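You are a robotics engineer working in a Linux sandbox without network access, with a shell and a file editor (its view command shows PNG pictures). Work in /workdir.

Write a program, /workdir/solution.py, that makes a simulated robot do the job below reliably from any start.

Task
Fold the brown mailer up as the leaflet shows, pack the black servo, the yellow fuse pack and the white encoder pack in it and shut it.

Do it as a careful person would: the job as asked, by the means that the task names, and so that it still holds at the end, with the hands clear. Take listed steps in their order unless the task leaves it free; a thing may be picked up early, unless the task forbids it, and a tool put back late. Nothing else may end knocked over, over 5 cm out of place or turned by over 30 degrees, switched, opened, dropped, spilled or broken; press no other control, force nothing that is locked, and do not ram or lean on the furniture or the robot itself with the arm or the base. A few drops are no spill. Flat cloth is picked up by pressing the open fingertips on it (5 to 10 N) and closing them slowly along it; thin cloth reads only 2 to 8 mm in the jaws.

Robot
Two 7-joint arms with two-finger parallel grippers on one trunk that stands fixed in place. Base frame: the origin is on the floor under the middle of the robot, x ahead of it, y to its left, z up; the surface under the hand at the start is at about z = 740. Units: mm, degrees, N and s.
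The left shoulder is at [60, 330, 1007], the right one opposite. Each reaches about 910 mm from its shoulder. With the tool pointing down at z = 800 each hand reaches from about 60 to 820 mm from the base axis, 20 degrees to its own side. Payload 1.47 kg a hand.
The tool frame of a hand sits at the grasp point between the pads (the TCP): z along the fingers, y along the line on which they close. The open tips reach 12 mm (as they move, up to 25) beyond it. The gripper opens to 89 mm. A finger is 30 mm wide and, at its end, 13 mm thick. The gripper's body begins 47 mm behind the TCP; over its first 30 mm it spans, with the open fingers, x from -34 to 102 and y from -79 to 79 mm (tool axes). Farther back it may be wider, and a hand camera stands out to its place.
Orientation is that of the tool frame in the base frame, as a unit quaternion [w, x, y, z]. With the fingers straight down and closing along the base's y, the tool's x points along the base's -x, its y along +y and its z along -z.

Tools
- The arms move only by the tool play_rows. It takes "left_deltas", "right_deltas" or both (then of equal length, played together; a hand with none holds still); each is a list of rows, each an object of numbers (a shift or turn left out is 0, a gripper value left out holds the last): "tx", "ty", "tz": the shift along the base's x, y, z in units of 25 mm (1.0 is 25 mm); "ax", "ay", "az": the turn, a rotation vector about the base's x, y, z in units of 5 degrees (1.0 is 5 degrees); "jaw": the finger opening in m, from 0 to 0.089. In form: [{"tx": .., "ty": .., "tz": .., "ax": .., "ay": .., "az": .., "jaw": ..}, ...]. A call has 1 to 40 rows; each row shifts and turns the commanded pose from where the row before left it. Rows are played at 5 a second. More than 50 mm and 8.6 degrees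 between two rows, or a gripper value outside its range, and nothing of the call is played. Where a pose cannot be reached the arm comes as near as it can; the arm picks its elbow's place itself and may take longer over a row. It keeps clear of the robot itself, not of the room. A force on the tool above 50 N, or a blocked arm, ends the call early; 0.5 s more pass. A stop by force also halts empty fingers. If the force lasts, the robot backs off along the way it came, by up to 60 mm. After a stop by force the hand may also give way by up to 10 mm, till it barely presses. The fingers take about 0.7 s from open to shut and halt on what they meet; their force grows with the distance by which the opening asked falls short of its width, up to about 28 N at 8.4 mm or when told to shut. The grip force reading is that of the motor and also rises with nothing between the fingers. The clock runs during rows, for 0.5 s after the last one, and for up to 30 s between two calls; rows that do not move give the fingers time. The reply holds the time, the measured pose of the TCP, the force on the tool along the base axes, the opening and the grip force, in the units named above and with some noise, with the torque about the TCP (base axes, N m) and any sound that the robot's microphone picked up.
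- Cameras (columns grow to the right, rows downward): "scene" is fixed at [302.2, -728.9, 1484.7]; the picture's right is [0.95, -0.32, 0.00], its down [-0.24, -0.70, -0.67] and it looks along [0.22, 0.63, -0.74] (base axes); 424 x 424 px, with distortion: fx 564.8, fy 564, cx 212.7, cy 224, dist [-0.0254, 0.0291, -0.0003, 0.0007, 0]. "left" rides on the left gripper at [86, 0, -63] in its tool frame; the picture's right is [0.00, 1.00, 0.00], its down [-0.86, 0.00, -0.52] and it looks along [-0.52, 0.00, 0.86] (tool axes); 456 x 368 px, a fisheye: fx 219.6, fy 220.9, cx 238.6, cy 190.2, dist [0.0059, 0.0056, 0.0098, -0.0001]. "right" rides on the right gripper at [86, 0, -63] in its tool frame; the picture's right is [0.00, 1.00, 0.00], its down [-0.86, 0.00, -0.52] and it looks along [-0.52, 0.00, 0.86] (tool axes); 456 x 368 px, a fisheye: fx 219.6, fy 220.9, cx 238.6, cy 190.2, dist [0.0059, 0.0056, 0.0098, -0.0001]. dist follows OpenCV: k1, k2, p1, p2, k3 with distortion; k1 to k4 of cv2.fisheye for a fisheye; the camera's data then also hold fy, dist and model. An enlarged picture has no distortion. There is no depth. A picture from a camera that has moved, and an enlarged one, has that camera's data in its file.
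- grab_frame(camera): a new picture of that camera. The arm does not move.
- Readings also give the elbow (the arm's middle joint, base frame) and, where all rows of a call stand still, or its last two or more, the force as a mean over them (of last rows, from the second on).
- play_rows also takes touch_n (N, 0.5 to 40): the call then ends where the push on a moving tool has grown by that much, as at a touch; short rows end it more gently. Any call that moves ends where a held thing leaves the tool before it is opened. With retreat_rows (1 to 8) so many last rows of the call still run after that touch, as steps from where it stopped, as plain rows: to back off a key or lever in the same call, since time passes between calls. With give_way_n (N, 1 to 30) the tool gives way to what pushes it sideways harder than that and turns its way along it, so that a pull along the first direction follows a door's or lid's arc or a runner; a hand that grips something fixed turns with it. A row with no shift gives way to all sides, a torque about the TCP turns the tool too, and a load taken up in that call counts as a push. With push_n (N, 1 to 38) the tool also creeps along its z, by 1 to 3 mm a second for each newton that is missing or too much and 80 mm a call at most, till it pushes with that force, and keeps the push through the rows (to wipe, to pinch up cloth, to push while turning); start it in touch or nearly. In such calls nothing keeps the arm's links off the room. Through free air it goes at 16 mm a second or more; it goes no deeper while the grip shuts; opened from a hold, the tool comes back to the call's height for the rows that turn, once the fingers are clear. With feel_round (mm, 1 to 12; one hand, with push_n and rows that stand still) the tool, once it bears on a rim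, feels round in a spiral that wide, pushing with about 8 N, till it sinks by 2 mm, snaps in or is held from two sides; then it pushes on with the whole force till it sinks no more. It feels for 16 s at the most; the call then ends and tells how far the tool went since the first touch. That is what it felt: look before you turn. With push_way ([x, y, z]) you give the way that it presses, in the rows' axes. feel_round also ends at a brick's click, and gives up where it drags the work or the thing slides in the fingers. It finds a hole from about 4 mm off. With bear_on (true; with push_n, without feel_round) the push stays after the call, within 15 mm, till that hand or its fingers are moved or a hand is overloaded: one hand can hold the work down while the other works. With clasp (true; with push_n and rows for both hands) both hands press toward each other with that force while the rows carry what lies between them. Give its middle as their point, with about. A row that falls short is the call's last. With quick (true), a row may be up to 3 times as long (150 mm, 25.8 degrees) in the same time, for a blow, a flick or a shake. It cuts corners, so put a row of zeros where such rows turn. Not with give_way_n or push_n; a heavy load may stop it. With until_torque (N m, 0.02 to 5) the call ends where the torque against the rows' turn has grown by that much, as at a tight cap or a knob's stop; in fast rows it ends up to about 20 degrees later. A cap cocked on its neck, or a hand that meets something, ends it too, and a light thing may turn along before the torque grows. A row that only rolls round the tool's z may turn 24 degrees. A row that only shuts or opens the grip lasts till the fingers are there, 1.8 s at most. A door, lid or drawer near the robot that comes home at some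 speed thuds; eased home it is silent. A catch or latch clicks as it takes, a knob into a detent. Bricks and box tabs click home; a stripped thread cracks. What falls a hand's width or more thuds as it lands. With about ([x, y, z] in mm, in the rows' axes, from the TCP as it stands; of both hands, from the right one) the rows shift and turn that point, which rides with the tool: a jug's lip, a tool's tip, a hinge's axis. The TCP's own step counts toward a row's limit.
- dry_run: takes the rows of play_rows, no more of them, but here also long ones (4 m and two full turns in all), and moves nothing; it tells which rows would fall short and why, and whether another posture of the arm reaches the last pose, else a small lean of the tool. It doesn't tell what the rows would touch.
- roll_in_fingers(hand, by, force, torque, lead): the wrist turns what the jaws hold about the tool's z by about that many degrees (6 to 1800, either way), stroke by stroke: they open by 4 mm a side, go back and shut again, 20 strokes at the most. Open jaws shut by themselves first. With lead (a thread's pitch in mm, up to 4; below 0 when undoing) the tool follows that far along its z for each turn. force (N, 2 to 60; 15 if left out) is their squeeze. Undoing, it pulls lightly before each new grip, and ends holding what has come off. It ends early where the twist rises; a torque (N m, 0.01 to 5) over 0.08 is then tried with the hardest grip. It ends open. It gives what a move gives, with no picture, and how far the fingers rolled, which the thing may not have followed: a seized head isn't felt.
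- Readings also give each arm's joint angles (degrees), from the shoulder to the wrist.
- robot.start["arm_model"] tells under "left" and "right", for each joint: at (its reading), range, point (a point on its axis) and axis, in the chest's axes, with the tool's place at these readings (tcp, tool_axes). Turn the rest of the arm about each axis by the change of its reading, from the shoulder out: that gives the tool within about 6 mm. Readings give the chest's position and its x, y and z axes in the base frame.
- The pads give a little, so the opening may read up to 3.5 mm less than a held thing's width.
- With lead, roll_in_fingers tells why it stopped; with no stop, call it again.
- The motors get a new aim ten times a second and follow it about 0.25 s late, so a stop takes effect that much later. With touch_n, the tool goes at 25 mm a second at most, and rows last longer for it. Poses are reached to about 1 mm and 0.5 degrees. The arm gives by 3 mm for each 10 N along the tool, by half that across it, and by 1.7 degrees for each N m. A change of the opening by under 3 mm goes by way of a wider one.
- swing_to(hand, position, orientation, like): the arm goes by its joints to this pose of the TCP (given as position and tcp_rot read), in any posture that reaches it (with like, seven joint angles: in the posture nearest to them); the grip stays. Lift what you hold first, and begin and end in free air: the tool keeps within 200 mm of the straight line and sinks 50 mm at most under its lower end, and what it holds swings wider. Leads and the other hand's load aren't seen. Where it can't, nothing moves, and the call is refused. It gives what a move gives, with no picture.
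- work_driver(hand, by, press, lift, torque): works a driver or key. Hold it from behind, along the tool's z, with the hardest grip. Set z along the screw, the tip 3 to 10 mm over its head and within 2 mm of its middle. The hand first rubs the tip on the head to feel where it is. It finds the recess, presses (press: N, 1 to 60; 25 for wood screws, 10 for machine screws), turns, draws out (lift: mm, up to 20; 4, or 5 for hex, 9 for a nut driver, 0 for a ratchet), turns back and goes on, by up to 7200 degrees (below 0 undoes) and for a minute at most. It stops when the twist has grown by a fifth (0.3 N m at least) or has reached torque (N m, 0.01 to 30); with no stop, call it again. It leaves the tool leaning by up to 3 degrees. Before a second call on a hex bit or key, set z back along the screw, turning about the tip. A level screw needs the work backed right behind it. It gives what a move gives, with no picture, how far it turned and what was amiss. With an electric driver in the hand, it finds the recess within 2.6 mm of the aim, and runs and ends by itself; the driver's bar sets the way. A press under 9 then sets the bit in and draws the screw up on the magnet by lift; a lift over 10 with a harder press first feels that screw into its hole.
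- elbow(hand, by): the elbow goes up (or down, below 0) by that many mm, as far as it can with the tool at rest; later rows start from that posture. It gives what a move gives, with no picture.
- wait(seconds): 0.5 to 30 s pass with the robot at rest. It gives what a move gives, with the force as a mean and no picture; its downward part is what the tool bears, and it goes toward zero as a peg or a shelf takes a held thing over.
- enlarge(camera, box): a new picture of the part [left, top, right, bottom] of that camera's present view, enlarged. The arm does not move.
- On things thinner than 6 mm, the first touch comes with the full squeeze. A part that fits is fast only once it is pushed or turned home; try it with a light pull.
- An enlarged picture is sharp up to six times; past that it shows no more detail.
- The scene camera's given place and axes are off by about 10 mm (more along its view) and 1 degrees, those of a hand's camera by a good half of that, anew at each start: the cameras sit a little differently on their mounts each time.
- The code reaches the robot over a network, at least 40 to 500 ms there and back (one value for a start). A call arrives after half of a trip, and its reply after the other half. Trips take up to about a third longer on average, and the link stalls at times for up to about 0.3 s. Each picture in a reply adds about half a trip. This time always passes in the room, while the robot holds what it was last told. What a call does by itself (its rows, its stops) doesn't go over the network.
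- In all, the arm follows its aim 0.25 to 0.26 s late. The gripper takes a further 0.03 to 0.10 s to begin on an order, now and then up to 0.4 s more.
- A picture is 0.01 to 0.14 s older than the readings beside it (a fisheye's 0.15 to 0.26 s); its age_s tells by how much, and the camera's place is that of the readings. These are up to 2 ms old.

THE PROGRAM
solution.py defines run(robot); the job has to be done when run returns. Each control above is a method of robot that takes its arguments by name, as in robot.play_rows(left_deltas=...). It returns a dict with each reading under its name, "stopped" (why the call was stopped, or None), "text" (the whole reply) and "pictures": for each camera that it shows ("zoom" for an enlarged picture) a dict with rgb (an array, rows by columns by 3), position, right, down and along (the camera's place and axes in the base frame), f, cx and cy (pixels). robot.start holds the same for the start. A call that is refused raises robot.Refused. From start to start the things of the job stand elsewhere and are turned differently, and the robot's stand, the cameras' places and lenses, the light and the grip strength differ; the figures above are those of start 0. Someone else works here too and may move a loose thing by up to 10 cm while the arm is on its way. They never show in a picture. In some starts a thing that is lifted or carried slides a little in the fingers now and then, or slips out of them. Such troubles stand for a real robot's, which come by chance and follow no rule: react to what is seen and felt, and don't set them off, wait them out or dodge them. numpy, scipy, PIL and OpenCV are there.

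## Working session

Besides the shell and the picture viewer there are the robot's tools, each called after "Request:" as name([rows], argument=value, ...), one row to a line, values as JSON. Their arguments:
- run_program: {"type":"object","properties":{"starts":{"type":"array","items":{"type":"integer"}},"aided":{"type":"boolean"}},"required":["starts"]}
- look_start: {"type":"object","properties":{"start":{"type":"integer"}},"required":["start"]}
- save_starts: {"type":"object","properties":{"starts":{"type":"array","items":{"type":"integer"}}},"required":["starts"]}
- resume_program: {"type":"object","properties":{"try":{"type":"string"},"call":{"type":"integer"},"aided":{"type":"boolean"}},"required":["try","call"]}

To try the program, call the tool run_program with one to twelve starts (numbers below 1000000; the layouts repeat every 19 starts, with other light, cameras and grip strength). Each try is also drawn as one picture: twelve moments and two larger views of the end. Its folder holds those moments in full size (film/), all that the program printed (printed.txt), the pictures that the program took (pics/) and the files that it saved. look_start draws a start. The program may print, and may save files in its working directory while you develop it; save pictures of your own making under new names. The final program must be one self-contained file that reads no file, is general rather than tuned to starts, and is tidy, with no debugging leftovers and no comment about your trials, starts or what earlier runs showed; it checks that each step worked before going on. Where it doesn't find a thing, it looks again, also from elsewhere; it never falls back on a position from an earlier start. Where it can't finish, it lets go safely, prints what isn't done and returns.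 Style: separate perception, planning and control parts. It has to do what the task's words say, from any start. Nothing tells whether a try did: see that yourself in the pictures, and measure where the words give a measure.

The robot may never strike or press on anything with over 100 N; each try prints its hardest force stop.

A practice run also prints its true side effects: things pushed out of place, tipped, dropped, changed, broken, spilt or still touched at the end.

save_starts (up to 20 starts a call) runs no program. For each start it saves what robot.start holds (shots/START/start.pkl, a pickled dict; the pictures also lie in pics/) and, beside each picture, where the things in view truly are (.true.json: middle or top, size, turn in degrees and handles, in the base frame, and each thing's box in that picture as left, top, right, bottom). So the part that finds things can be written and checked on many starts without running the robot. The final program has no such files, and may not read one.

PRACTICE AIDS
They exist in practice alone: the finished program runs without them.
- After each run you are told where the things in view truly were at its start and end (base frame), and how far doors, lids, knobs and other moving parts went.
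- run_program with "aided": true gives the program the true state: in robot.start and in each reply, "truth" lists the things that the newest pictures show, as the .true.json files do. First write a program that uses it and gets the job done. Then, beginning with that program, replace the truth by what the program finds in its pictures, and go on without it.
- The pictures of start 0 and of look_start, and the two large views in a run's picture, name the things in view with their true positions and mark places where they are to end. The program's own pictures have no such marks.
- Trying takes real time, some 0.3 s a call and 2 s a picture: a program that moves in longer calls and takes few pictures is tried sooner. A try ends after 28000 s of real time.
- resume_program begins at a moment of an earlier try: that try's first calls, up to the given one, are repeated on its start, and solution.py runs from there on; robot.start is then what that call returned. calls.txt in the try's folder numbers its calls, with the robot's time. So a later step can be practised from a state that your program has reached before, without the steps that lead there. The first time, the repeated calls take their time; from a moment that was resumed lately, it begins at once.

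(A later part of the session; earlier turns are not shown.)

Request:
resume_program(try="025_start9", call=34, aided=true)

```text
start 9: the program ran to its end; ended at 291 s after 104 calls; force stops 0; side effects: none; picture: runs/035_start9/film.png
truly, at the start (base frame, mm): brown mailer middle [539.0, -54.0, 741.0], turned -90.0 degrees; black servo middle [510.0, 264.0, 750.0], turned 41.0 degrees; brown mailer inside top [543.0, -54.0, 743.0], turned -90.0 degrees; yellow fuse pack middle [620.0, 228.0, 748.0], turned 67.0 degrees; white encoder pack middle [613.0, -462.0, 749.0], turned -114.0 degrees; brown mailer left front ear middle [452.0, 56.0, 741.0], turned to -0.0 degrees (shut 90.0, open 0.0); brown mailer left inner wall middle [538.0, 135.0, 741.0], turned to 0.0 degrees (shut 90.0, open 0.0); brown mailer left wall top middle [538.0, 101.0, 741.0], turned to 0.0 degrees (shut 90.0, open 0.0); brown mailer left outer wall middle [538.0, 66.0, 741.0], turned to -0.0 degrees (shut 90.0, open 0.0); brown mailer right front ear middle [453.0, -164.0, 741.0], turned to -0.0 degrees (shut 90.0, open 0.0); brown mailer right outer wall middle [539.0, -174.0, 741.0], turned to -0.0 degrees (shut 90.0, open 0.0); brown mailer right wall top middle [539.0, -209.0, 741.0], turned to 0.0 degrees (shut 90.0, open 0.0); brown mailer front wall middle [451.0, -54.0, 741.0], turned to 0.0 degrees (shut 90.0, open 0.0); brown mailer right inner wall middle [540.0, -243.0, 741.0], turned to 0.0 degrees (shut 90.0, open 0.0); brown mailer left back ear middle [625.0, 57.0, 741.0], turned to 0.0 degrees (shut 90.0, open 0.0); brown mailer right back ear middle [626.0, -163.0, 741.0], turned to 0.0 degrees (shut 90.0, open 0.0)
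truly, at the end (base frame, mm): brown mailer middle [468.0, -30.0, 741.0], turned -96.0 degrees; black servo middle [510.0, 264.0, 750.0], turned 41.0 degrees; brown mailer inside top [472.0, -30.0, 743.0], turned -96.0 degrees; yellow fuse pack middle [620.0, 228.0, 748.0], turned 67.0 degrees; white encoder pack middle [613.0, -462.0, 749.0], turned -114.0 degrees; brown mailer left inner wall middle [480.0, 71.0, 812.0], turned to 62.9 degrees (shut 90.0, open 0.0); brown mailer left wall top middle [483.0, 97.0, 794.0], turned to 36.8 degrees (shut 90.0, open 0.0); brown mailer left front ear middle [441.0, 60.0, 776.0], turned to 86.5 degrees (shut 90.0, open 0.0); brown mailer left lid wing middle [571.0, 59.0, 854.0], turned to 0.1 degrees (shut 90.0, open 0.0); brown mailer left outer wall middle [481.0, 78.0, 766.0], turned to 51.0 degrees (shut 90.0, open 0.0); brown mailer left back ear middle [520.0, 50.0, 778.0], turned to 89.5 degrees (shut 90.0, open 0.0); brown mailer right lid wing middle [549.0, -140.0, 854.0], turned to 0.3 degrees (shut 90.0, open 0.0); brown mailer tuck flap middle [584.0, -43.0, 933.0], turned to 0.1 degrees (shut 90.0, open 0.0); brown mailer lid middle [560.0, -40.0, 854.0], turned to 1.2 degrees (shut 90.0, open 0.0); brown mailer front wall middle [406.0, -23.0, 772.0], turned to 78.7 degrees (shut 90.0, open 0.0); brown mailer back wall middle [534.0, -37.0, 772.0], turned to 71.8 degrees (shut 90.0, open 0.0)
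truly, parts that move: brown mailer left front ear turns from 90 (shut) to 0 (open) degrees: -0 at the start, -1.4 to 166.9 on the way, 86.5 at the end; brown mailer left inner wall turns from 90 (shut) to 0 (open) degrees: 0 at the start, 0 to 117.2 on the way, 62.9 at the end; brown mailer left wall top turns from 90 (shut) to 0 (open) degrees: 0 at the start, -0.3 to 71.5 on the way, 36.8 at the end; brown mailer left outer wall turns from 90 (shut) to 0 (open) degrees: -0 at the start, -0 to 90.5 on the way, 51 at the end; brown mailer right front ear turns from 90 (shut) to 0 (open) degrees: -0 at the start, -1.4 to 166.7 on the way, 94.1 at the end; brown mailer right outer wall turns from 90 (shut) to 0 (open) degrees: -0 at the start, -0 to 9 on the way, 9 at the end; brown mailer right wall top turns from 90 (shut) to 0 (open) degrees: 0 at the start, -0.2 to 1 on the way, 0.9 at the end; brown mailer front wall turns from 90 (shut) to 0 (open) degrees: 0 at the start, 0 to 134.5 on the way, 78.7 at the end
8 Lbe=-1 Lfe=-1 Rbe=5
ears r [ 446.7 -186.8  855.5] [ 0.4  0.5 -0.1] w0  M474,-25,742/-92.0/0 bw=62 fw=88 Lbe=-1 Lfe=-1 Rbe=92 Rfe=94 Rwt=1
fwhold r [413.2 -76.9 790.6] [-0.2  0.1  2.5] w3  M473,-25,742/-92.0/0 bw=62 fw=88 Lfe=-1 Rbe=92 Rfe=94 Rwt=1
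be0 l [562.5 122.9 775. ] [-0.5  1.   0.6] w0  M474,-25,742/-92.0/0 bw=62 fw=88 Lbe=5 Rbe=92 Rfe=94 Rwt=1
ears l [457.6 137.  856.6] [-0.4  0.2 -0.5] w0  M473,-25,741/-92.0/0 bw=58 fw=88 Lbe=92 Lfe=94 Rbe=92 Rfe=94 Rwt=1
free r [ 427.9 -182.2  969.7] [ 0.  -0.2 -0.3] w35  M473,-25,741/-92.0/0 bw=58 fw=79 Lbe=92 Lfe=94 Rbe=92 Rfe=94
lidpinch r [619.3 -89.6 886.9] [-0.4  0.   0.2] w3  M473,-25,742/-92.0/0 bw=58 fw=79 Lbe=92 Lfe=94 Rbe=92
lidhold r [530.3 -86.2 912.9] [-0.3  0.3  1.4] w3  M469,-24,742/-92.0/0 bw=86 Lbe=92 Lfe=94 lid=4 Rbe=92 Rfe=94
tilt r [ 529.  -113.3  915.5] [-0.1 -0.   0.8] w3  M470,-25,756/-92.0/9 bw=86 lid=3 Rbe=92 Rfe=94 Row=9 Rwt=1
down r [529.5 -86.6 913.8] [-0.1 -0.6 -0.1] w3  M469,-25,742/-92.0/0 bw=86 Lbe=92 Lfe=94 Liw=7 Low=23 Lwt=8 lid=3 Rbe=92 Rfe=94
90 l [467.2  75.4 878.9] [ 0.2  0.8 -0.1] w0  M470,-25,742/-92.0/0 bw=87 fw=78 Lbe=92 Lfe=94 Liw=6 Low=88 Lwt=6 lid=2 Rbe=92
r85 l [465.9  52.5 836.5] [-0.2  0.8  1.9] w60  M470,-26,742/-92.0/0 bw=87 fw=79 Lbe=93 Lfe=96 Liw=19 Low=90 Lwt=65 lid=2 Rbe=92
100 l [466.   43.8 820.1] [-0.1  0.8  2.4] w64  M470,-26,742/-92.0/0 bw=87 fw=79 Lbe=93 Lfe=97 Liw=31 Low=90 Lwt=72 lid=3 Rbe=92
125 l [464.5  41.9 805.2] [0.5 0.5 3.1] w45  M470,-25,742/-92.0/0 bw=87 fw=80 Lbe=94 Lfe=96 Liw=59 Low=90 Lwt=68 lid=3 Rbe=92
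145 l [465.1  48.  795.3] [0.1 0.3 2.8] w35  M470,-25,742/-92.0/0 bw=87 fw=80 Lbe=92 Lfe=93 Liw=81 Low=90 Lwt=66 lid=2 Rbe=92
   (held thing left) left stopped in row 4 (left
160 l [465.6  52.9 791.1] [-0.2 -0.1  3. ] w24  M471,-26,742/-92.0/0 bw=87 fw=80 Lbe=91 Lfe=90 Liw=100 Low=89 Lwt=62 lid=2 Rbe=92
172 l [465.6  57.  789.9] [-0.7  0.1  5. ] w16  M471,-26,742/-92.0/0 bw=87 fw=80 Lbe=90 Lfe=90 Liw=109 Low=90 Lwt=62 lid=2 Rbe=92
sq l [466.1  60.5 788.8] [-0.7 -0.4  3.3] w9  M471,-25,742/-92.0/0 bw=87 fw=81 Lbe=90 Lfe=90 Liw=117 Low=90 Lwt=62 lid=2 Rbe=92
[]
open l [465.8  61.1 787.1] [-0.  -0.9  0.8] w41  M471,-25,742/-92.0/0 bw=87 fw=81 Lbe=90 Lfe=89 Liw=103 Low=89 Lwt=58 lid=2 Rbe=92
up l [465.1  61.6 877.7] [-0.5 -0.1  0.7] w40  M470,-25,742/-92.0/0 bw=87 fw=79 Lbe=90 Lfe=86 Liw=63 Low=51 Lwt=37 lid=2 Rbe=92
free r [ 529.5 -143.5  969.7] [ 0.1  0.1 -0.2] w34  M468,-30,741/-96.0/0 bw=72 fw=79 Lbe=90 Lfe=86 Liw=63 Low=51 Lwt=37 lid=1
```

```bash
cd /workdir; ls; ls runs | tail -5; cat tools/lib0.py; cat tools/lib1.py
```

```text
pics
runs
shots
solution.py
start0
tmp
tools
031_start9
032_start9
033_start9
034_start9
035_start9
import numpy as np, pickle, json, time
from scipy.spatial.transform import Rotation as Rot
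np.set_printoptions(precision=1,suppress=True,linewidth=200)
def q2R(q): return Rot.from_quat([q[1],q[2],q[3],q[0]]).as_matrix()
def R2q(R):
    q=Rot.from_matrix(R).as_quat(); return [float(q[3]),float(q[0]),float(q[1]),float(q[2])]
def rot(ax,deg): 
    ax=np.array(ax,float); return Rot.from_rotvec(ax/np.linalg.norm(ax)*np.radians(deg)).as_matrix()
def unit(v): v=np.array(v,float); return v/np.linalg.norm(v)
def frame(z,x=None,y=None):
    z=unit(z)
    if x is not None:
        x=np.array(x,float); x=unit(x-z*(x@z)); y=np.cross(z,x)
    else:
        y=np.array(y,float); y=unit(y-z*(y@z)); x=np.cross(y,z)
    return np.column_stack([x,y,z])
DOWN=frame([0,0,-1],[-1,0,0])
class Bot:
    def __init__(s,robot):
        s.robot=robot; s.r=robot.start; s.cmd={}; s.sync()
    def sync(s):
        for h in ('left','right'): s.cmd[h]=s.pose(h)
    def pose(s,h): return np.array(s.r[h+'_position'],float), q2R(s.r[h+'_tcp_rot'])
    def force(s,h): return np.array(s.r[h+'_contact_force'],float)
    def rows(s,h,ps,step=40,ang=8,n=None):
        """ps: list of (p,R,jaw) waypoints"""
        out=[]; p0,R0=s.cmd[h]
        for w in ps:
            p1,R1=np.array(w[0],float),w[1]
            rv=Rot.from_matrix(R1@R0.T).as_rotvec(degrees=True); d=p1-p0
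            k=n or max(1,int(np.ceil(max(np.linalg.norm(d)/step,np.linalg.norm(rv)/ang))))
            r=dict(tx=d[0]/25/k,ty=d[1]/25/k,tz=d[2]/25/k,ax=rv[0]/5/k,ay=rv[1]/5/k,az=rv[2]/5/k)
            if len(w)>2 and w[2] is not None: r['jaw']=w[2]/1000
            out+=[dict(r) for _ in range(k)]; p0,R0=p1,R1
        return out
    def path(s,h,ps,step=40,ang=8,still=0,sync=False,**kw):
        if sync: s.cmd[h]=s.pose(h)
        rows=s.rows(h,ps,step,ang)+[{}]*still
        for i in range(0,len(rows),40):
            s.r=s.robot.play_rows(**{h+'_deltas':rows[i:i+40]},**kw)
            if s.r['stopped']: break
        if s.r['stopped'] and 'held thing left' in s.r['stopped'] and not kw:
            s.cmd[h]=s.pose(h); print('   (held thing left)',h,s.r['stopped'][:22])
            if len(ps)==1: return s.path(h,ps,step,ang,still)
        s.cmd[h]=(np.array(ps[-1][0],float),ps[-1][1]) if not s.r['stopped'] else s.pose(h)
        e=np.linalg.norm(s.pose(h)[0]-s.cmd[h][0])
        odd=[l for l in s.r['text'].split('\n') if not l.startswith(('left','right','chest','clock','truth','stops so far')) and 'as much as was asked' not in l]
        if e>13: odd=[l for l in s.r['text'].split('\n') if 'joints allow' not in l and not l.startswith(('left_','right_','chest','clock','truth','stops so far'))]
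        if e>13 or odd: print('!!',h,'off %.0f'%e,[l[:300] for l in odd])
        if e>16: s.cmd[h]=s.pose(h)
        return s.r
    def go(s,h,p,R,jaw=None,**kw): return s.path(h,[(p,R,jaw)],**kw)
    def show(s,h,tag=''):
        print(tag,'t%.0f'%s.r['clock'],h[0],s.pose(h)[0],'F',s.force(h),'w',s.r[h+'_gripper_width'],s.r['stopped'] or '',s.r.get('sound',''))
    def zoom(s,cam,P,half):
        c=s.robot.start['pictures'][cam] if cam=='scene' else s.robot.grab_frame(camera=cam)['pictures'][cam]
        u,v=project(c,np.array(P,float)[None])[0]; H,W=c['rgb'].shape[:2]
        hx=half; hy=half*H/W
        u=np.clip(u,hx,W-hx); v=np.clip(v,hy,H-hy)
        return s.robot.enlarge(camera=cam,box=[int(u-hx),int(v-hy),int(u+hx),int(v+hy)])
def project(c,P):
    d=P-np.array(c['position']); X=d@np.array(c['right']); Y=d@np.array(c['down']); Z=d@np.array(c['along'])
    fy=c.get('fy',c['f'])
    if c.get('model')=='fisheye':
        r=np.hypot(X,Y)+1e-9; t=np.arctan2(r,Z); k=c['dist']; td=t*(1+k[0]*t**2+k[1]*t**4+k[2]*t**6+k[3]*t**8)
        x,y=X/r*td,Y/r*td
    else:
        x,y=X/Z,Y/Z
        if 'dist' in c:
            k=c['dist']; r2=x*x+y*y; g=1+k[0]*r2+k[1]*r2**2+k[4]*r2**3
            x,y=x*g+2*k[2]*x*y+k[3]*(r2+2*x*x),y*g+k[2]*(r2+2*y*y)+2*k[3]*x*y
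    return np.stack([c['f']*x+c['cx'],fy*y+c['cy']],-1)
def yawR(deg): return rot([0,0,1],deg)@DOWN
def tipz(w): return float(np.interp(w,[0,15,30,45,60,75,89],[24.3,25.2,25.0,23.7,21.0,17.3,12.2]))
SH={'left':'L','right':'R','front':'f','back':'b','wall':'w','ear':'e','outer':'o','inner':'i','top':'t','lid':'lid','wing':'g','tuck':'tuck','flap':''}
def angles(r):
    o=[]
    for t in sorted(r.get('truth',[]),key=lambda t:t['name']):
        if 'now' in t and abs(t['now'])>0.6: o.append('%s=%.0f'%(''.join(SH[w] for w in t['name'].split()[2:]),t['now']))
        elif t['name']=='brown mailer': o.append('M%s/%s/%s'%(','.join('%.0f'%x for x in t['centre']),t['yaw'],t['tilt']))
    return ' '.join(o)
def tell(b,h,tag=''):
    r=b.r; F=r.get(h+'_mean force',r[h+'_contact_force'])
    print(tag,h[0],b.pose(h)[0],'F',np.array(F),'w',r[h+'_gripper_width'],(r['stopped'] or '')[:60],[v for k,v in r.items() if 'sound' in k or 'hear' in k] or '',angles(r))
def mailer(b):
    t=[t for t in b.r['truth'] if t['name']=='brown mailer'][0]; return np.array(t['centre'])
def ang(b,name): 
    t=[t['now'] for t in b.r['truth'] if t['name']=='brown mailer '+name]; return t[0] if t else None
def mfine(b):
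    T0={t['name']:np.array(t.get('pivot',t.get('centre',t.get('top')))) for t in b.robot.start['truth'] if 'mailer' in t['name']}
    d=[np.array(t.get('pivot',t.get('centre',t.get('top'))))-T0[t['name']] for t in b.r['truth'] if t['name'] in T0]
    return np.mean(d,0)[:2]
def both(b,tag='',off=np.zeros(3)):
    r=b.r; print(tag,'R',b.pose('right')[0]+off,np.array(r.get('right_mean force',r['right_contact_force'])),r['right_gripper_width'],'L',b.pose('left')[0],np.array(r.get('left_mean force',r['left_contact_force'])),mfine(b),angles(r))
def bear(b,h,n,side=(0,0)):
    sh=np.zeros(2)
    for k in range(4):
        rows=[dict(tx=sh[0]/75,ty=sh[1]/75)]*3+[{}]*(6 if k==0 else 3)
        b.r=b.robot.play_rows(**{h+'_deltas':rows},push_n=n,push_way=[0,0,-1],bear_on=True)
        F=np.array(b.r[h+'_mean force']); e=F[:2]-side
        pass
        if np.linalg.norm(e)<1.5: break
        sh=e*0.5
    b.cmd[h]=b.pose(h)
X,Y,Z=np.eye(3)
HG={'fw':(None,(-56,0),Y),'bw':(None,(56,0),-Y),'lid':('bw',(119,0),-Y),'tuck':('lid',(229,0),-Y)}
for S,s in (('L',1),('R',-1)):
    HG.update({S+'fe':('fw',(0,85*s),X*s),S+'be':('bw',(0,85*s),X*s),S+'ow':(None,(0,88*s),X*s),S+'wt':(S+'ow',(0,151.5*s),X*s),S+'iw':(S+'wt',(0,158.5*s),X*s),S+'lidg':('lid',(0,77*s),X*s)})
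def fk(name,A):
    if name is None: return np.eye(3),np.zeros(3)
    par,p,ax=HG[name]; R,t=fk(par,A); p=np.array([p[0],p[1],1.4]); Q=rot(ax,A.get(name,0))
    return R@Q,R@(p-Q@p)+t
def support(R,n,w=0):
    """offset from TCP of the fingertip's foremost point along n (blended)"""
    l=R.T@n
    return R@np.array([15*np.clip(l[0]/0.1,-1,1),(6.5+w/2)*np.clip(l[1]/0.1,-1,1),tipz(w)])
class Box:
    def __init__(s,b): s.b=b; s.A={}; s.update()
    def update(s):
        for t in s.b.r.get('truth',[]):
            if t['name']=='brown mailer': s.o=np.array([t['centre'][0],t['centre'][1],740.]); s.R=rot(Z,t['yaw']+90)
            elif 'now' in t: s.A[''.join(SH[w] for w in t['name'].split()[2:])]=t['now']
        return s
    def P(s,p): return s.o+s.R@np.array(p,float)
    def on(s,name,p,**A):
        R,t=fk(name,{**s.A,**A}); return s.P(R@np.array(p,float)+t),s.R@R
    def hand(s,z,x): return s.R@frame(z,x)
def lean(du,dv):
    """tool z for a hand whose wrist leans du, dv degrees toward +u, +v"""
    return unit([-np.tan(np.radians(du)),-np.tan(np.radians(dv)),-1])
def camdir(deg): return np.array([np.cos(np.radians(deg)),np.sin(np.radians(deg)),0])
def turn_to(b,h,p,R,jaw=None):
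    """go to pose, yawing the allowed way round"""
    def yaw(R):
        x=Rot.align_vectors([-Z],[R[:,2]])[0].as_matrix()@R[:,0]; a=np.degrees(np.arctan2(-x[1],-x[0]))
        return (a+35)%360-35 if h=='left' else -((-a+35)%360-35)
    p0,R0=b.cmd[h]; a0,a1=yaw(R0),yaw(R)
    if abs(a1-a0)>120:
        b.path(h,[(p0+(p-p0)*f,yawR(a0+(a1-a0)*f),jaw) for f in (0.33,0.67)]+[(p,R,jaw)],ang=8.4)
    else: b.go(h,p,R,jaw)
def press(b,h,P,R,n=22,w=0):
    off=support(R,-Z,w)
    turn_to(b,h,P+[0,0,90]-off,R,w)
    b.go(h,P+[0,0,8]-off,R)
    b.go(h,P-[0,0,8]-off,R,step=3,touch_n=3)
    bear(b,h,n)
def up(b,h,d=80,jaw=None):
    b.cmd[h]=b.pose(h); p,R=b.pose(h); b.go(h,p+[0,0,d],R,jaw); b.cmd[h]=b.pose(h)
def shot(b,P=None,half=60):
    b.robot.enlarge(camera='scene',box=[247-half,250-half,247+half,250+half])
def seq(b,h,f,angs,step=15,ang=8,still=0,**kw):
    pts=[]
    for a0,a1 in zip(angs,angs[1:]):
        n=max(2,int(abs(a1-a0)/8)+1); pts+=[f(a) for a in np.linspace(a0,a1,n)[1:]]
    b.path(h,pts,step=step,ang=ang,still=still,**kw)
def tt(b,h,tag):
    r=b.r; print(tag,h[0],b.pose(h)[0],np.array(r.get(h+'_mean force',r[h+'_contact_force'])),'w%.0f'%r[h+'_gripper_width'],(r['stopped'] or '')[:70],angles(r))
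def press(b,h,P,R,n=22,w=0,hi=90):
    off=support(R,-Z,w)
    turn_to(b,h,P+[0,0,hi]-off,R,w)
    b.go(h,P+[0,0,8]-off,R)
    b.go(h,P-[0,0,8]-off,R,step=3,touch_n=3)
    bear(b,h,n)
def drag(b,B,h,goal):
    for k in range(3):
        B.update(); d=np.array([goal[0],goal[1],740])-B.o
        if np.linalg.norm(d)<4: break
        R=B.hand(-Z,X); P=B.P([0,0,3+tipz(50)])
        turn_to(b,h,P+[0,0,30],R,50); b.go(h,P+[0,0,6],R); b.go(h,P-[0,0,10],R,step=3,touch_n=3)
        n=int(np.linalg.norm(d)/6)+2; yaw=np.degrees(np.arctan2(B.R[1,0],B.R[0,0]))
        b.r=b.robot.play_rows(**{h+'_deltas':[{}]*6+[dict(tx=d[0]/25/n,ty=d[1]/25/n,az=-yaw/5/n)]*n+[{}]*2},push_n=14,push_way=[0,0,-1]); b.sync(); tt(b,h,'drag')
        up(b,h,30)
    B.update()
```

```bash
cd /workdir; for f in tmp/s1.py tmp/s2.py tmp/s3.py tmp/s4.py tmp/e.py; do echo "#### $f"; cat $f; done
```

```text
#### tmp/s1.py
def stage1(b,B):
    b.go('right',[400,-250,900],DOWN,0)
    turn_to(b,'left',np.array([550,0,900]),yawR(180),50)
    b.robot.grab_frame(camera='left')
    drag(b,B,'left',(465,-20))
    # pre-fold the back hinge: right holds the back wall, left lifts the front edge
    up(b,'left',80,40)
    turn_to(b,'left',B.P([-160,60,120]),DOWN,40)
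    press(b,'right',B.P([98,-15,3]),B.hand(lean(5,-15),X)); B.update(); b.robot.grab_frame(camera='right')
    def f(a):
        R=B.hand(lean(-35,10),-X); r=175
        p=B.P([56-r*np.cos(np.radians(a)),25,r*np.sin(np.radians(a))])
        return p+R[:,2]*16-R@np.array([-15,0,tipz(40)]),R
    p,R=f(0); b.go('left',p+[-25,0,40],R); b.go('left',p+[-25,0,-3],R); b.go('left',p+[-3,0,-3],R)
    seq(b,'left',f,[0,72],step=20,still=3); tt(b,'left','pre')
    seq(b,'left',f,[72,35,72,25],step=30,still=3); tt(b,'left','pre')
    p,R=f(25); b.go('left',p+[-30,0,0],R)
    up(b,'right',30); b.go('right',B.P([98,-200,150]),b.pose('right')[1],still=3); tt(b,'right','free'); B.update()
    shot(b,half=110)
#### tmp/s2.py
def cam(deg,s=1):
    return np.array([-np.cos(np.radians(deg)),-s*np.sin(np.radians(deg)),0])
def ip(a,k,v): return float(np.interp(a,k,v))
def tiltfix(b,B):
    B.update(); tilt=[t for t in b.r['truth'] if t['name']=='brown mailer'][0]['tilt']
    B.o=B.o-B.R@X*56*(1-np.cos(np.radians(tilt))); return tilt
def look(b,B,*cams):
    for c in cams: b.robot.grab_frame(camera=c)
    b.r=b.robot.wait(seconds=0.5); B.update()
def frontpose(B,a):
    R=B.hand(lean(ip(a,[0,60,120],[-30,-30,-42]),20),-X); p,Q=B.on('fw',[-119 if a<58 else -107,30,0],fw=a)
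    return p+(R[:,2]*13 if a<58 else 0)-support(R,Q[:,2] if a>58 else B.R@X,0),R
def stage2(b,B):
    tiltfix(b,B); b.sync()
    b.go('left',B.P([-170,25,60]),B.hand(lean(-30,20),-X),0)
    R=B.hand(lean(18,0),X); off=support(R,-Z,50)*[1,0,1]
    b.go('right',B.P([22,0,80])-off,R,50); b.go('right',B.P([20,0,6])-off,R); b.go('right',B.P([20,0,-4])-off,R,step=3,touch_n=3); bear(b,'right',17); B.update(); tt(b,'right','down')
    f=lambda a:frontpose(B,a)
    p,R=f(0); b.go('left',p+[-25,0,30],R); b.go('left',p+[-25,0,-3],R); b.go('left',p+[-3,0,-3],R)
    seq(b,'left',f,[0,126]); seq(b,'left',f,[126,155],step=2.5,touch_n=5); b.r=b.robot.wait(seconds=6); tt(b,'left','top')
    b.go('left',*f(120)); seq(b,'left',f,[120,66]); p,R=f(66); b.go('left',p+[-20,0,80],R); tt(b,'left','rel')
    up(b,'right',90)
def flaphold(b,B,h):
    s=1 if h=='left' else -1
    R=B.hand(lean(0,20*s),Y*s); off=support(R,-Z,70)*[0,1,1]; P=B.P([0,200*s,3])
    turn_to(b,h,P+[0,0,130]-off,R,70); b.go(h,P+[0,0,8]-off,R); b.go(h,P-[0,0,8]-off,R,step=3,touch_n=3); bear(b,h,16); B.update(); tt(b,h,'flaphold')
def backpose(B,a):
    R=B.hand(lean(0,-45),-Y); p,Q=B.on('bw',[56+195,-50,0],bw=a); n=Q[:,2]
    if a<90:
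        d=R[:,2]; m=unit(np.cross(Q[:,0],d)); m*=np.sign(m@n)
        return B.on('bw',[56+195,-72,0],bw=a)[0]+d*30-support(R,m),R
    return p-support(R,n),R
def stage3(b,B):
    b.go('right',B.P([100,-230,200]),b.pose('right')[1],0)
    b.go('left',B.P([-100,200,170]),DOWN); look(b,B,'right')
    if tiltfix(b,B)>3: print('TILTED')
    flaphold(b,B,'left')
    g=lambda a:backpose(B,a)
    p,R=g(18); turn_to(b,'right',p-R[:,2]*60,R,0); b.go('right',p,R)
    seq(b,'right',g,[18,90],step=25,still=3); tt(b,'right',90)
    seq(b,'right',g,[90,136],step=25,still=20); tt(b,'right',136)
    seq(b,'right',g,[136,62],step=30); p,R=g(62); b.go('right',p-R[:,2]*70,R); tt(b,'right','rel')
    up(b,'left',110)
#### tmp/s3.py
def side(h): return (1,'L') if h=='left' else (-1,'R')
def fwpose(B,h,a):
    s,S=side(h); p,Q=B.on('fw',[-56-27,s*45,1.4],fw=a)
    R=Q@frame([1,-s*np.tan(np.radians(22)),0],[0,s,0]); return p-R[:,2]*24.3,R
def fwhold(b,B,h):
    p,R=fwpose(B,h,B.A['fw']); turn_to(b,h,p-R[:,2]*75,R,40); b.go(h,p,R,step=15)
    b.path(h,[(p,R,0)],still=2); p,R=fwpose(B,h,88); b.go(h,p-[0,0,1],R,ang=3,still=3); tt(b,h,'fwhold'); B.update()
def bepose(B,h,a):
    s,S=side(h); k=[0,45,90,165]
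    R=B.hand(lean(ip(a,k,[-22,-32,-27,-20]),s*ip(a,k,[35,35,25,15])),cam(ip(a,k,[90,75,50,35]),s))
    p,Q=B.on(S+'be',[56+24,s*(85+40),0],**{S+'be':a}); return p-support(R,Q[:,2]),R
def fepose(B,h,a):
    s,S=side(h); k=[0,90,165]
    R=B.hand(lean(ip(a,k,[-12,-8,0]),s*ip(a,k,[15,15,15])),cam(ip(a,k,[90,50,35]),s))
    p,Q=B.on(S+'fe',[-56-24,s*(85+40),0],**{S+'fe':a}); return p-support(R,Q[:,2]),R
def ears(b,B,h):
    s,S=side(h)
    p,R=bepose(B,h,0); p=p+B.R@X*14; out=B.R@np.array([0,s*55,45])
    turn_to(b,h,p+out+B.R@np.array([0,s*30,60]),R,0); look(b,B,h); b.go(h,p+out,R); b.go(h,p,R,step=15); tt(b,h,'be0')
    f=lambda a:bepose(B,h,a)
    for k in range(1):
        seq(b,h,f,[0 if k==0 else 70,168],step=12,still=15)
        seq(b,h,f,[165,70],step=15,still=1)
    f=lambda a:fepose(B,h,a)
    p,R=f(0); p=p-B.R@X*14; b.path(h,[(bepose(B,h,70)[0]+B.R@np.array([-15,s*25,60]),R),(p+[0,0,60],R),(p,R)],step=25)
    for k in range(1):
        seq(b,h,f,[0 if k==0 else 70,165],step=12,still=15)
        seq(b,h,f,[165,70],step=15,still=1)
    b.go(h,f(70)[0]+B.R@np.array([0,s*40,70]),R); tt(b,h,'ears')
def release(b,h,d=80):
    p,R=b.pose(h); b.cmd[h]=(p,R); b.path(h,[(p,R,35)],still=1); b.go(h,p-R[:,2]*d,R)
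#### tmp/s4.py
def lidpose(B,h,**A):
    s,S=side(h); p,Q=B.on('lid',[56+156,s*43,1.4],**A)
    R=Q@frame([-1,-s,0],[1,-s,0]); return p-R[:,2]*24.3,R
def lidhold(b,B,h,to=89):
    B.update(); p,R=lidpose(B,h); turn_to(b,h,p-R[:,2]*90,R,50); b.go(h,p,R,step=20); b.path(h,[(p,R,0)],still=2); tt(b,h,'lidpinch')
    a=B.A['bw']; seq(b,h,lambda a:lidpose(B,h,bw=a),[a,to],step=12,still=3); tt(b,h,'lidhold'); B.update()
def turned(B,pose,P,ax,deg):
    Q=rot(B.R@ax,deg); c=B.P(P); return c+Q@(pose[0]-c),Q@pose[1]
def chainpose(B,h,a):
    s,S=side(h); k=[15,60,90]
    R=B.hand(lean(ip(a,k,[0,-8,-14]),s*ip(a,k,[30,28,3])),cam(ip(a,k,[70,40,12]),s)); u=ip(a,k,[-25,-20,-12])
    A={S+'ow':a,S+'wt':0,S+'iw':0}
    if a<60:
        p,Q=B.on(S+'iw',[u,s*222.5,0],**A); d=R[:,2]; m=unit(np.cross(B.R@X,d)); m*=np.sign(m[2])
        return p+d*22-support(R,m),R
    p,Q=B.on(S+'iw',[u,s*200,0],**A); return p-support(R,Q[:,2]),R
def rollpose(B,h,a):
    s,S=side(h); R=B.hand(lean(-14,0),cam(ip(a,[0,60],[12,0]),s))
    p,Q=B.on(S+'iw',[0,s*200,0],**{S+'ow':91,S+'wt':a/2,S+'iw':a/2}); return p+B.R@Y*s*(6.5+30)-R[:,2]*tipz(60)+[0,0,2],R
def straddle(B,h,a):
    s,S=side(h); R=B.hand(lean(-14,0),-X); t=np.radians(180-a)
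    vi=79.6-43*np.sin(t); z=66-45*np.cos(t); vo=ip(a,[100,125],[100,90]); w=vo-vi
    return B.P([0,s*(vi+vo)/2,z+2])-R[:,2]*tipz(w),R,w
def raise_side(b,B,h,H):
    s,S=side(h); base=b.cmd[H]
    p,R=chainpose(B,h,19); p=p+B.R@Y*s*8
    turn_to(b,h,p-R[:,2]*90+B.R@Y*s*10,R,0)
    b.path(H,[turned(B,base,[0,-88*s,0],X*s,t) for t in (4.5,9)],still=2); tt(b,H,'tilt')
    b.go(h,p,R); b.go(h,*chainpose(B,h,31),step=8,still=1)
    b.path(H,[turned(B,base,[0,-88*s,0],X*s,t) for t in (4.5,0)],still=2); tt(b,H,'down')
    seq(b,h,lambda a:chainpose(B,h,a),[31,90],step=15,still=2); tt(b,h,90)
def roll(b,B,h):
    p,R=rollpose(B,h,-15); b.go(h,p,R,60,step=8)
    seq(b,h,lambda a:rollpose(B,h,a),[-15,85],step=10,still=2); tt(b,h,'r85')
    for a in (100,125,145,160,172):
        b.go(h,*straddle(B,h,a),step=6,still=2); tt(b,h,a)
    p,R,w=straddle(B,h,180); b.go(h,p,R,0,still=5); tt(b,h,'sq'); print([l for l in b.r['text'].split('\n') if not l.startswith(('left','right','chest','clock','truth'))])
    b.path(h,[(p,R,40)],still=3); tt(b,h,'open'); b.go(h,p+[0,0,90],R); tt(b,h,'up')
#### tmp/e.py
def run(robot):
    b=Bot(robot); B=Box(b)
    stage2(b,B); stage3(b,B); look(b,B,'left','right')
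    fwhold(b,B,'left'); ears(b,B,'right')
    release(b,'left'); b.go('left',B.P([-60,200,170]),b.cmd['left'][1]); look(b,B,'left')
    fwhold(b,B,'right'); ears(b,B,'left')
    release(b,'right'); b.go('right',B.P([-40,-160,230]),b.cmd['right'][1]); look(b,B,'left','right'); tt(b,'right','free')
    lidhold(b,B,'right'); raise_side(b,B,'left','right'); roll(b,B,'left'); release(b,'right'); look(b,B,'left'); tt(b,'right','free'); shot(b,half=75)
```

```bash
cd /workdir; cat tools/chk.py; cat runs/035_start9/printed.txt | cut -c1-260; ls runs/035_start9 runs/035_start9/film
```

```text
"""offline clearance and reach checks"""
import sys; sys.path.insert(0,'/workdir/tools')
exec(open('/workdir/tools/lib0.py').read()); exec(open('/workdir/tools/lib1.py').read())
import cv2
from scipy.optimize import least_squares
def mir(P,su=1,sv=1): return [(u*su,v*sv) for u,v in P]
EAR=[(117,85),(115.3,112),(101,137),(62.5,137),(59.3,134),(59.3,85)]
WING=[(122,77),(124,88),(131,99),(142,111),(156,122),(169,130.5),(204,130.5),(222.5,77)]
def rc(u0,u1,v0,v1): return [(u0,v0),(u1,v0),(u1,v1),(u0,v1)]
POLY={None:rc(-56,56,-88,88),'fw':rc(-119,-56,-85,85),'bw':rc(56,119,-85,85),'lid':rc(119,229,-77,77),'tuck':[(229,-72),(266,-72),(280,-66),(286,-52),(286,52),(280,66),(266,72),(229,72)]}
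for S,s in (('L',1),('R',-1)):
    POLY.update({S+'fe':mir(EAR,-1,s),S+'be':mir(EAR,1,s),S+'lidg':mir(WING,1,s),S+'ow':mir(rc(-58,58,88,151.5),1,s),S+'wt':mir(rc(-55,55,151.5,158.5),1,s),
      S+'iw':mir([(-54,158.5),(54,158.5),(51,219),(41,219),(41,222.5),(19,222.5),(19,219),(-19,219),(-19,222.5),(-41,222.5),(-41,219),(-51,219)],1,s)})
def samp(P):
    P=np.array(P,float); o=[]
    for a,b in zip(P,np.roll(P,-1,0)):
        n=int(np.linalg.norm(b-a)/2)+1; o+=list(a+(b-a)*np.arange(n)[:,None]/n)
    lo,hi=P.min(0),P.max(0)
    o+=[(u,v) for u in np.arange(lo[0]+2,hi[0],4) for v in np.arange(lo[1]+2,hi[1],4) if cv2.pointPolygonTest(P.astype(np.float32),(u,v),False)>0]
    o=np.array(o); return np.c_[o,np.full(len(o),1.4)]
PTS={k:samp(p) for k,p in POLY.items()}
def parts(w):
    t=tipz(w); B={}
    for n,s in (('+',1),('-',-1)):
        B['pad'+n]=([-15,s*w/2,t-38],[15,s*(w/2+6.5),t]); B['back'+n]=([-8,s*(w/2+6.5),t-48],[8,s*(w/2+13),t-9])
        B['link'+n]=([-12,s*(w/2+2),t-68],[12,s*(w/2+30),t-50]); B['horn'+n]=([-6,s*50,-88],[6,s*86,-44])
    B['body']=([-20,-50,-78],[28,50,-48]); B['body2']=([-37,-45,-152],[37,45,-78]); B['box']=([-56,-17,-118],[-33,17,-82])
    B['cam']=([72,-15,-98],[102,15,-60]); B['stalk']=([36,-8,-125],[80,8,-95]); B['wrist']=([-42,-42,-290],[42,42,-152])
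    return {k:(np.minimum(*v),np.maximum(*v)) for k,v in B.items()}
def sd(P,lo,hi):
    q=np.maximum(lo-P,P-hi); return np.linalg.norm(np.maximum(q,0),axis=1)+np.minimum(q.max(1),0)
def hpts(p,R,w,d=8):
    o={}
    for k,(lo,hi) in parts(w).items():
        g=np.stack(np.meshgrid(*[np.linspace(a,b,int((b-a)/d)+2) for a,b in zip(lo,hi)]),-1).reshape(-1,3)
        g=g[(np.isclose(g,lo)|np.isclose(g,hi)).any(1)]; o[k]=g@R.T+p
    return o
def clear(p,R,w,A,other=None,T=None):
    """p,R in box frame (z=0 table)"""
    o={}; PB=parts(w)
    for n,P in PTS.items():
        Q,t=fk(n,A); W=P@Q.T+t
        if T is not None: W=W@T[0].T+T[1]
        L=(W-p)@R
        for k,(lo,hi) in PB.items(): o[(k,n or 'base')]=sd(L,lo,hi).min()-1.4
    for k,g in hpts(p,R,w,200).items(): o[(k,'table')]=g[:,2].min()
    if other is not None:
        for k2,g in hpts(*other).items():
            L=(g-p)@R
            for k,(lo,hi) in PB.items(): o[(k,'O.'+k2)]=sd(L,lo,hi).min()
    return o
def report(tag,o,th=8,tho=30):
    s=sorted((d,k) for k,d in o.items() if d<(tho if k[1].startswith('O.') else th))
    print(tag,' '.join('%s/%s:%.0f'%(k[0],k[1],d) for d,k in s[:8]))
AM=pickle.load(open('/workdir/shots/9/start.pkl','rb'))['arm_model']
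def armfk(h,q):
    m=AM[h]; R=np.eye(3); t=np.zeros(3); pts=[]
    for i in range(7):
        p=np.array(m['point'][i]); pts.append(R@p+t); Q=rot(m['axis'][i],q[i]-m['at'][i]); t=t+R@(p-Q@p); R=R@Q
    return R@np.array(m['tcp'])+t+[0,0,1007],R@np.array(m['tool_axes']).T,np.array(pts)+[0,0,1007]
def ik(h,p,R,q0=None):
    m=AM[h]; lo,hi=np.array(m['range']).T; q0=np.array(m['at']) if q0 is None else q0; home=np.array(m['at'])
    def f(q):
        a,Q,pts=armfk(h,q); return np.r_[a-p,Rot.from_matrix(Q@R.T).as_rotvec(degrees=True)*3,0.01*(q-home)[:6],0.03*max(0,1050-pts[3][2])]
    r=least_squares(f,np.clip(q0,lo+1,hi-1),bounds=(lo,hi),max_nfev=60); return np.linalg.norm(r.fun[:6]),r.x
def reach(h,p,R):
    best=None
    for q7 in (-150,-50,50,150):
        q0=np.array(AM[h]['at']); q0[6]=q7; e,q=ik(h,p,R,q0)
        if best is None or e<best[0]-0.2: best=(e,q)
    return best
class FB(Box):
    def __init__(s,**A): s.o=np.zeros(3); s.R=np.eye(3); s.A=A
def natural(h,p,R,sw=15):
    """q4,q6,q7 for an elbow-up posture swung out by sw"""
    m=AM[h]; s=1 if h=='left' else -1; S=np.array([60,330*s,1007.]); q=np.array(m['at'],float)
    def f(q):
        a,Q,pts=armfk(h,q); d=unit(pts[4]-S); up=unit(Z-d*d[2]); out=np.cross(up,d)*s; e=pts[3]-S
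        return np.r_[a-p,Rot.from_matrix(Q@R.T).as_rotvec(degrees=True)*3,np.degrees(np.arctan2(e@out,e@up))-sw,0.02*q[4]]
    best=None
    for q7 in (-120,0,120):
        q0=q.copy(); q0[6]=q7; r=least_squares(f,q0,max_nfev=40); x=(r.x+180)%360-180; x[3]=r.x[3]
        c=r.cost+1e-3*abs(x[4])
        if best is None or c<best[0]: best=(c,x,np.linalg.norm(r.fun[:6]))
        if best[2]<0.5 and abs(best[1][4])<90: break
    return best[1],best[2]
def cam(deg,s=1):
    """camera heading: 0 toward robot, + toward the box's middle"""
    return np.array([-np.cos(np.radians(deg)),-s*np.sin(np.radians(deg)),0])
down r [485.3 -24.8 768.4] [-1.1 -0.8 17. ] w51  M472,-24,741/-92.0/0 bw=26 fw=1
top l [427.3   5.2 790.6] [-0.6  0.3  2.8] w0  M474,-23,741/-92.0/0 bw=26 fw=134 Lfe=-1 Rfe=-1
rel l [349.8  20.5 875.6] [ 0.  -0.1  0.4] w0  M474,-23,741/-92.0/0 bw=26 fw=78 Lfe=-1 Rfe=-1
   (held thing left) right stopped in row 3 (righ
flaphold l [476.1 169.3 764.9] [-1.1  0.4 16.4] w72  M472,-24,742/-92.0/0 bw=25 fw=78 Lfe=-1
90 r [532.7 -93.6 951.9] [ 0.7 -0.3 -0.1] w0  M472,-24,756/-92.0/6 bw=88 Lfe=-1 Liw=2 Low=2 Lwt=2 lid=7
136 r [393.5 -78.5 904.3] [ 0.3 -0.   0.4] w0  M472,-24,742/-92.0/0 fw=78 Lbe=-1 Lfe=-1 lid=6 Rfe=-1
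rel r [ 621.6 -157.5  946. ] [-0.5 -0.1 -0.1] w0  M472,-24,742/-92.0/0 fw=78 Lbe=-1 Lfe=-1 lid=1
   (held thing left) left stopped in row 3 (left
fwhold l [417.4  31.8 791. ] [0.1 0.  0.3] w3  M474,-25,742/-92.0/0 bw=67 fw=88 Lbe=-1 Lfe=-1 lid=1 Rfe=-1
be0 r [ 548.8 -178.8  775.4] [ 0.9 -1.6  0.1] w0  M474,-24,742/-92.0/0 bw=66 fw=88 Lbe=-1 Lfe=-1 Rbe=5
ears r [ 446.7 -186.8  855.5] [ 0.4  0.5 -0.1] w0  M474,-25,742/-92.0/0 bw=62 fw=88 Lbe=-1 Lfe=-1 Rbe=92 Rfe=94 Rwt=1
fwhold r [413.2 -76.9 790.6] [-0.2  0.1  2.5] w3  M473,-25,742/-92.0/0 bw=62 fw=88 Lfe=-1 Rbe=92 Rfe=94 Rwt=1
be0 l [562.5 122.9 775. ] [-0.5  1.   0.6] w0  M474,-25,742/-92.0/0 bw=62 fw=88 Lbe=5 Rbe=92 Rfe=94 Rwt=1
ears l [457.6 137.  856.6] [-0.4  0.2 -0.5] w0  M473,-25,741/-92.0/0 bw=58 fw=88 Lbe=92 Lfe=94 Rbe=92 Rfe=94 Rwt=1
free r [ 427.9 -182.2  969.7] [ 0.  -0.2 -0.3] w35  M473,-25,741/-92.0/0 bw=58 fw=79 Lbe=92 Lfe=94 Rbe=92 Rfe=94
lidpinch r [619.3 -89.6 886.9] [-0.4  0.   0.2] w3  M473,-25,742/-92.0/0 bw=58 fw=79 Lbe=92 Lfe=94 Rbe=92
lidhold r [530.3 -86.2 912.9] [-0.3  0.3  1.4] w3  M469,-24,742/-92.0/0 bw=86 Lbe=92 Lfe=94 lid=4 Rbe=92 Rfe=94
tilt r [ 529.  -113.3  915.5] [-0.1 -0.   0.8] w3  M470,-25,756/-92.0/9 bw=86 lid=3 Rbe=92 Rfe=94 Row=9 Rwt=1
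down r [529.5 -86.6 913.8] [-0.1 -0.6 -0.1] w3  M469,-25,742/-92.0/0 bw=86 Lbe=92 Lfe=94 Liw=7 Low=23 Lwt=8 lid=3 Rbe=92 Rfe=94
90 l [467.2  75.4 878.9] [ 0.2  0.8 -0.1] w0  M470,-25,742/-92.0/0 bw=87 fw=78 Lbe=92 Lfe=94 Liw=6 Low=88 Lwt=6 lid=2 Rbe=92
r85 l [465.9  52.5 836.5] [-0.2  0.8  1.9] w60  M470,-26,742/-92.0/0 bw=87 fw=79 Lbe=93 Lfe=96 Liw=19 Low=90 Lwt=65 lid=2 Rbe=92
100 l [466.   43.8 820.1] [-0.1  0.8  2.4] w64  M470,-26,742/-92.0/0 bw=87 fw=79 Lbe=93 Lfe=97 Liw=31 Low=90 Lwt=72 lid=3 Rbe=92
125 l [464.5  41.9 805.2] [0.5 0.5 3.1] w45  M470,-25,742/-92.0/0 bw=87 fw=80 Lbe=94 Lfe=96 Liw=59 Low=90 Lwt=68 lid=3 Rbe=92
145 l [465.1  48.  795.3] [0.1 0.3 2.8] w35  M470,-25,742/-92.0/0 bw=87 fw=80 Lbe=92 Lfe=93 Liw=81 Low=90 Lwt=66 lid=2 Rbe=92
   (held thing left) left stopped in row 4 (left
160 l [465.6  52.9 791.1] [-0.2 -0.1  3. ] w24  M471,-26,742/-92.0/0 bw=87 fw=80 Lbe=91 Lfe=90 Liw=100 Low=89 Lwt=62 lid=2 Rbe=92
172 l [465.6  57.  789.9] [-0.7  0.1  5. ] w16  M471,-26,742/-92.0/0 bw=87 fw=80 Lbe=90 Lfe=90 Liw=109 Low=90 Lwt=62 lid=2 Rbe=92
sq l [466.1  60.5 788.8] [-0.7 -0.4  3.3] w9  M471,-25,742/-92.0/0 bw=87 fw=81 Lbe=90 Lfe=90 Liw=117 Low=90 Lwt=62 lid=2 Rbe=92
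[]
open l [465.8  61.1 787.1] [-0.  -0.9  0.8] w41  M471,-25,742/-92.0/0 bw=87 fw=81 Lbe=90 Lfe=89 Liw=103 Low=89 Lwt=58 lid=2 Rbe=92
up l [465.1  61.6 877.7] [-0.5 -0.1  0.7] w40  M470,-25,742/-92.0/0 bw=87 fw=79 Lbe=90 Lfe=86 Liw=63 Low=51 Lwt=37 lid=2 Rbe=92
free r [ 529.5 -143.5  969.7] [ 0.1  0.1 -0.2] w34  M468,-30,741/-96.0/0 bw=72 fw=79 Lbe=90 Lfe=86 Liw=63 Low=51 Lwt=37 lid=1
runs/035_start9:
calls.txt
film
film.png
pics
printed.txt
solution.py

runs/035_start9/film:
00_65s.png
01_76s.png
02_91s.png
03_103s.png
04_118s.png
05_137s.png
06_154s.png
07_181s.png
08_207s.png
09_235s.png
10_265s.png
11_291s.png
```

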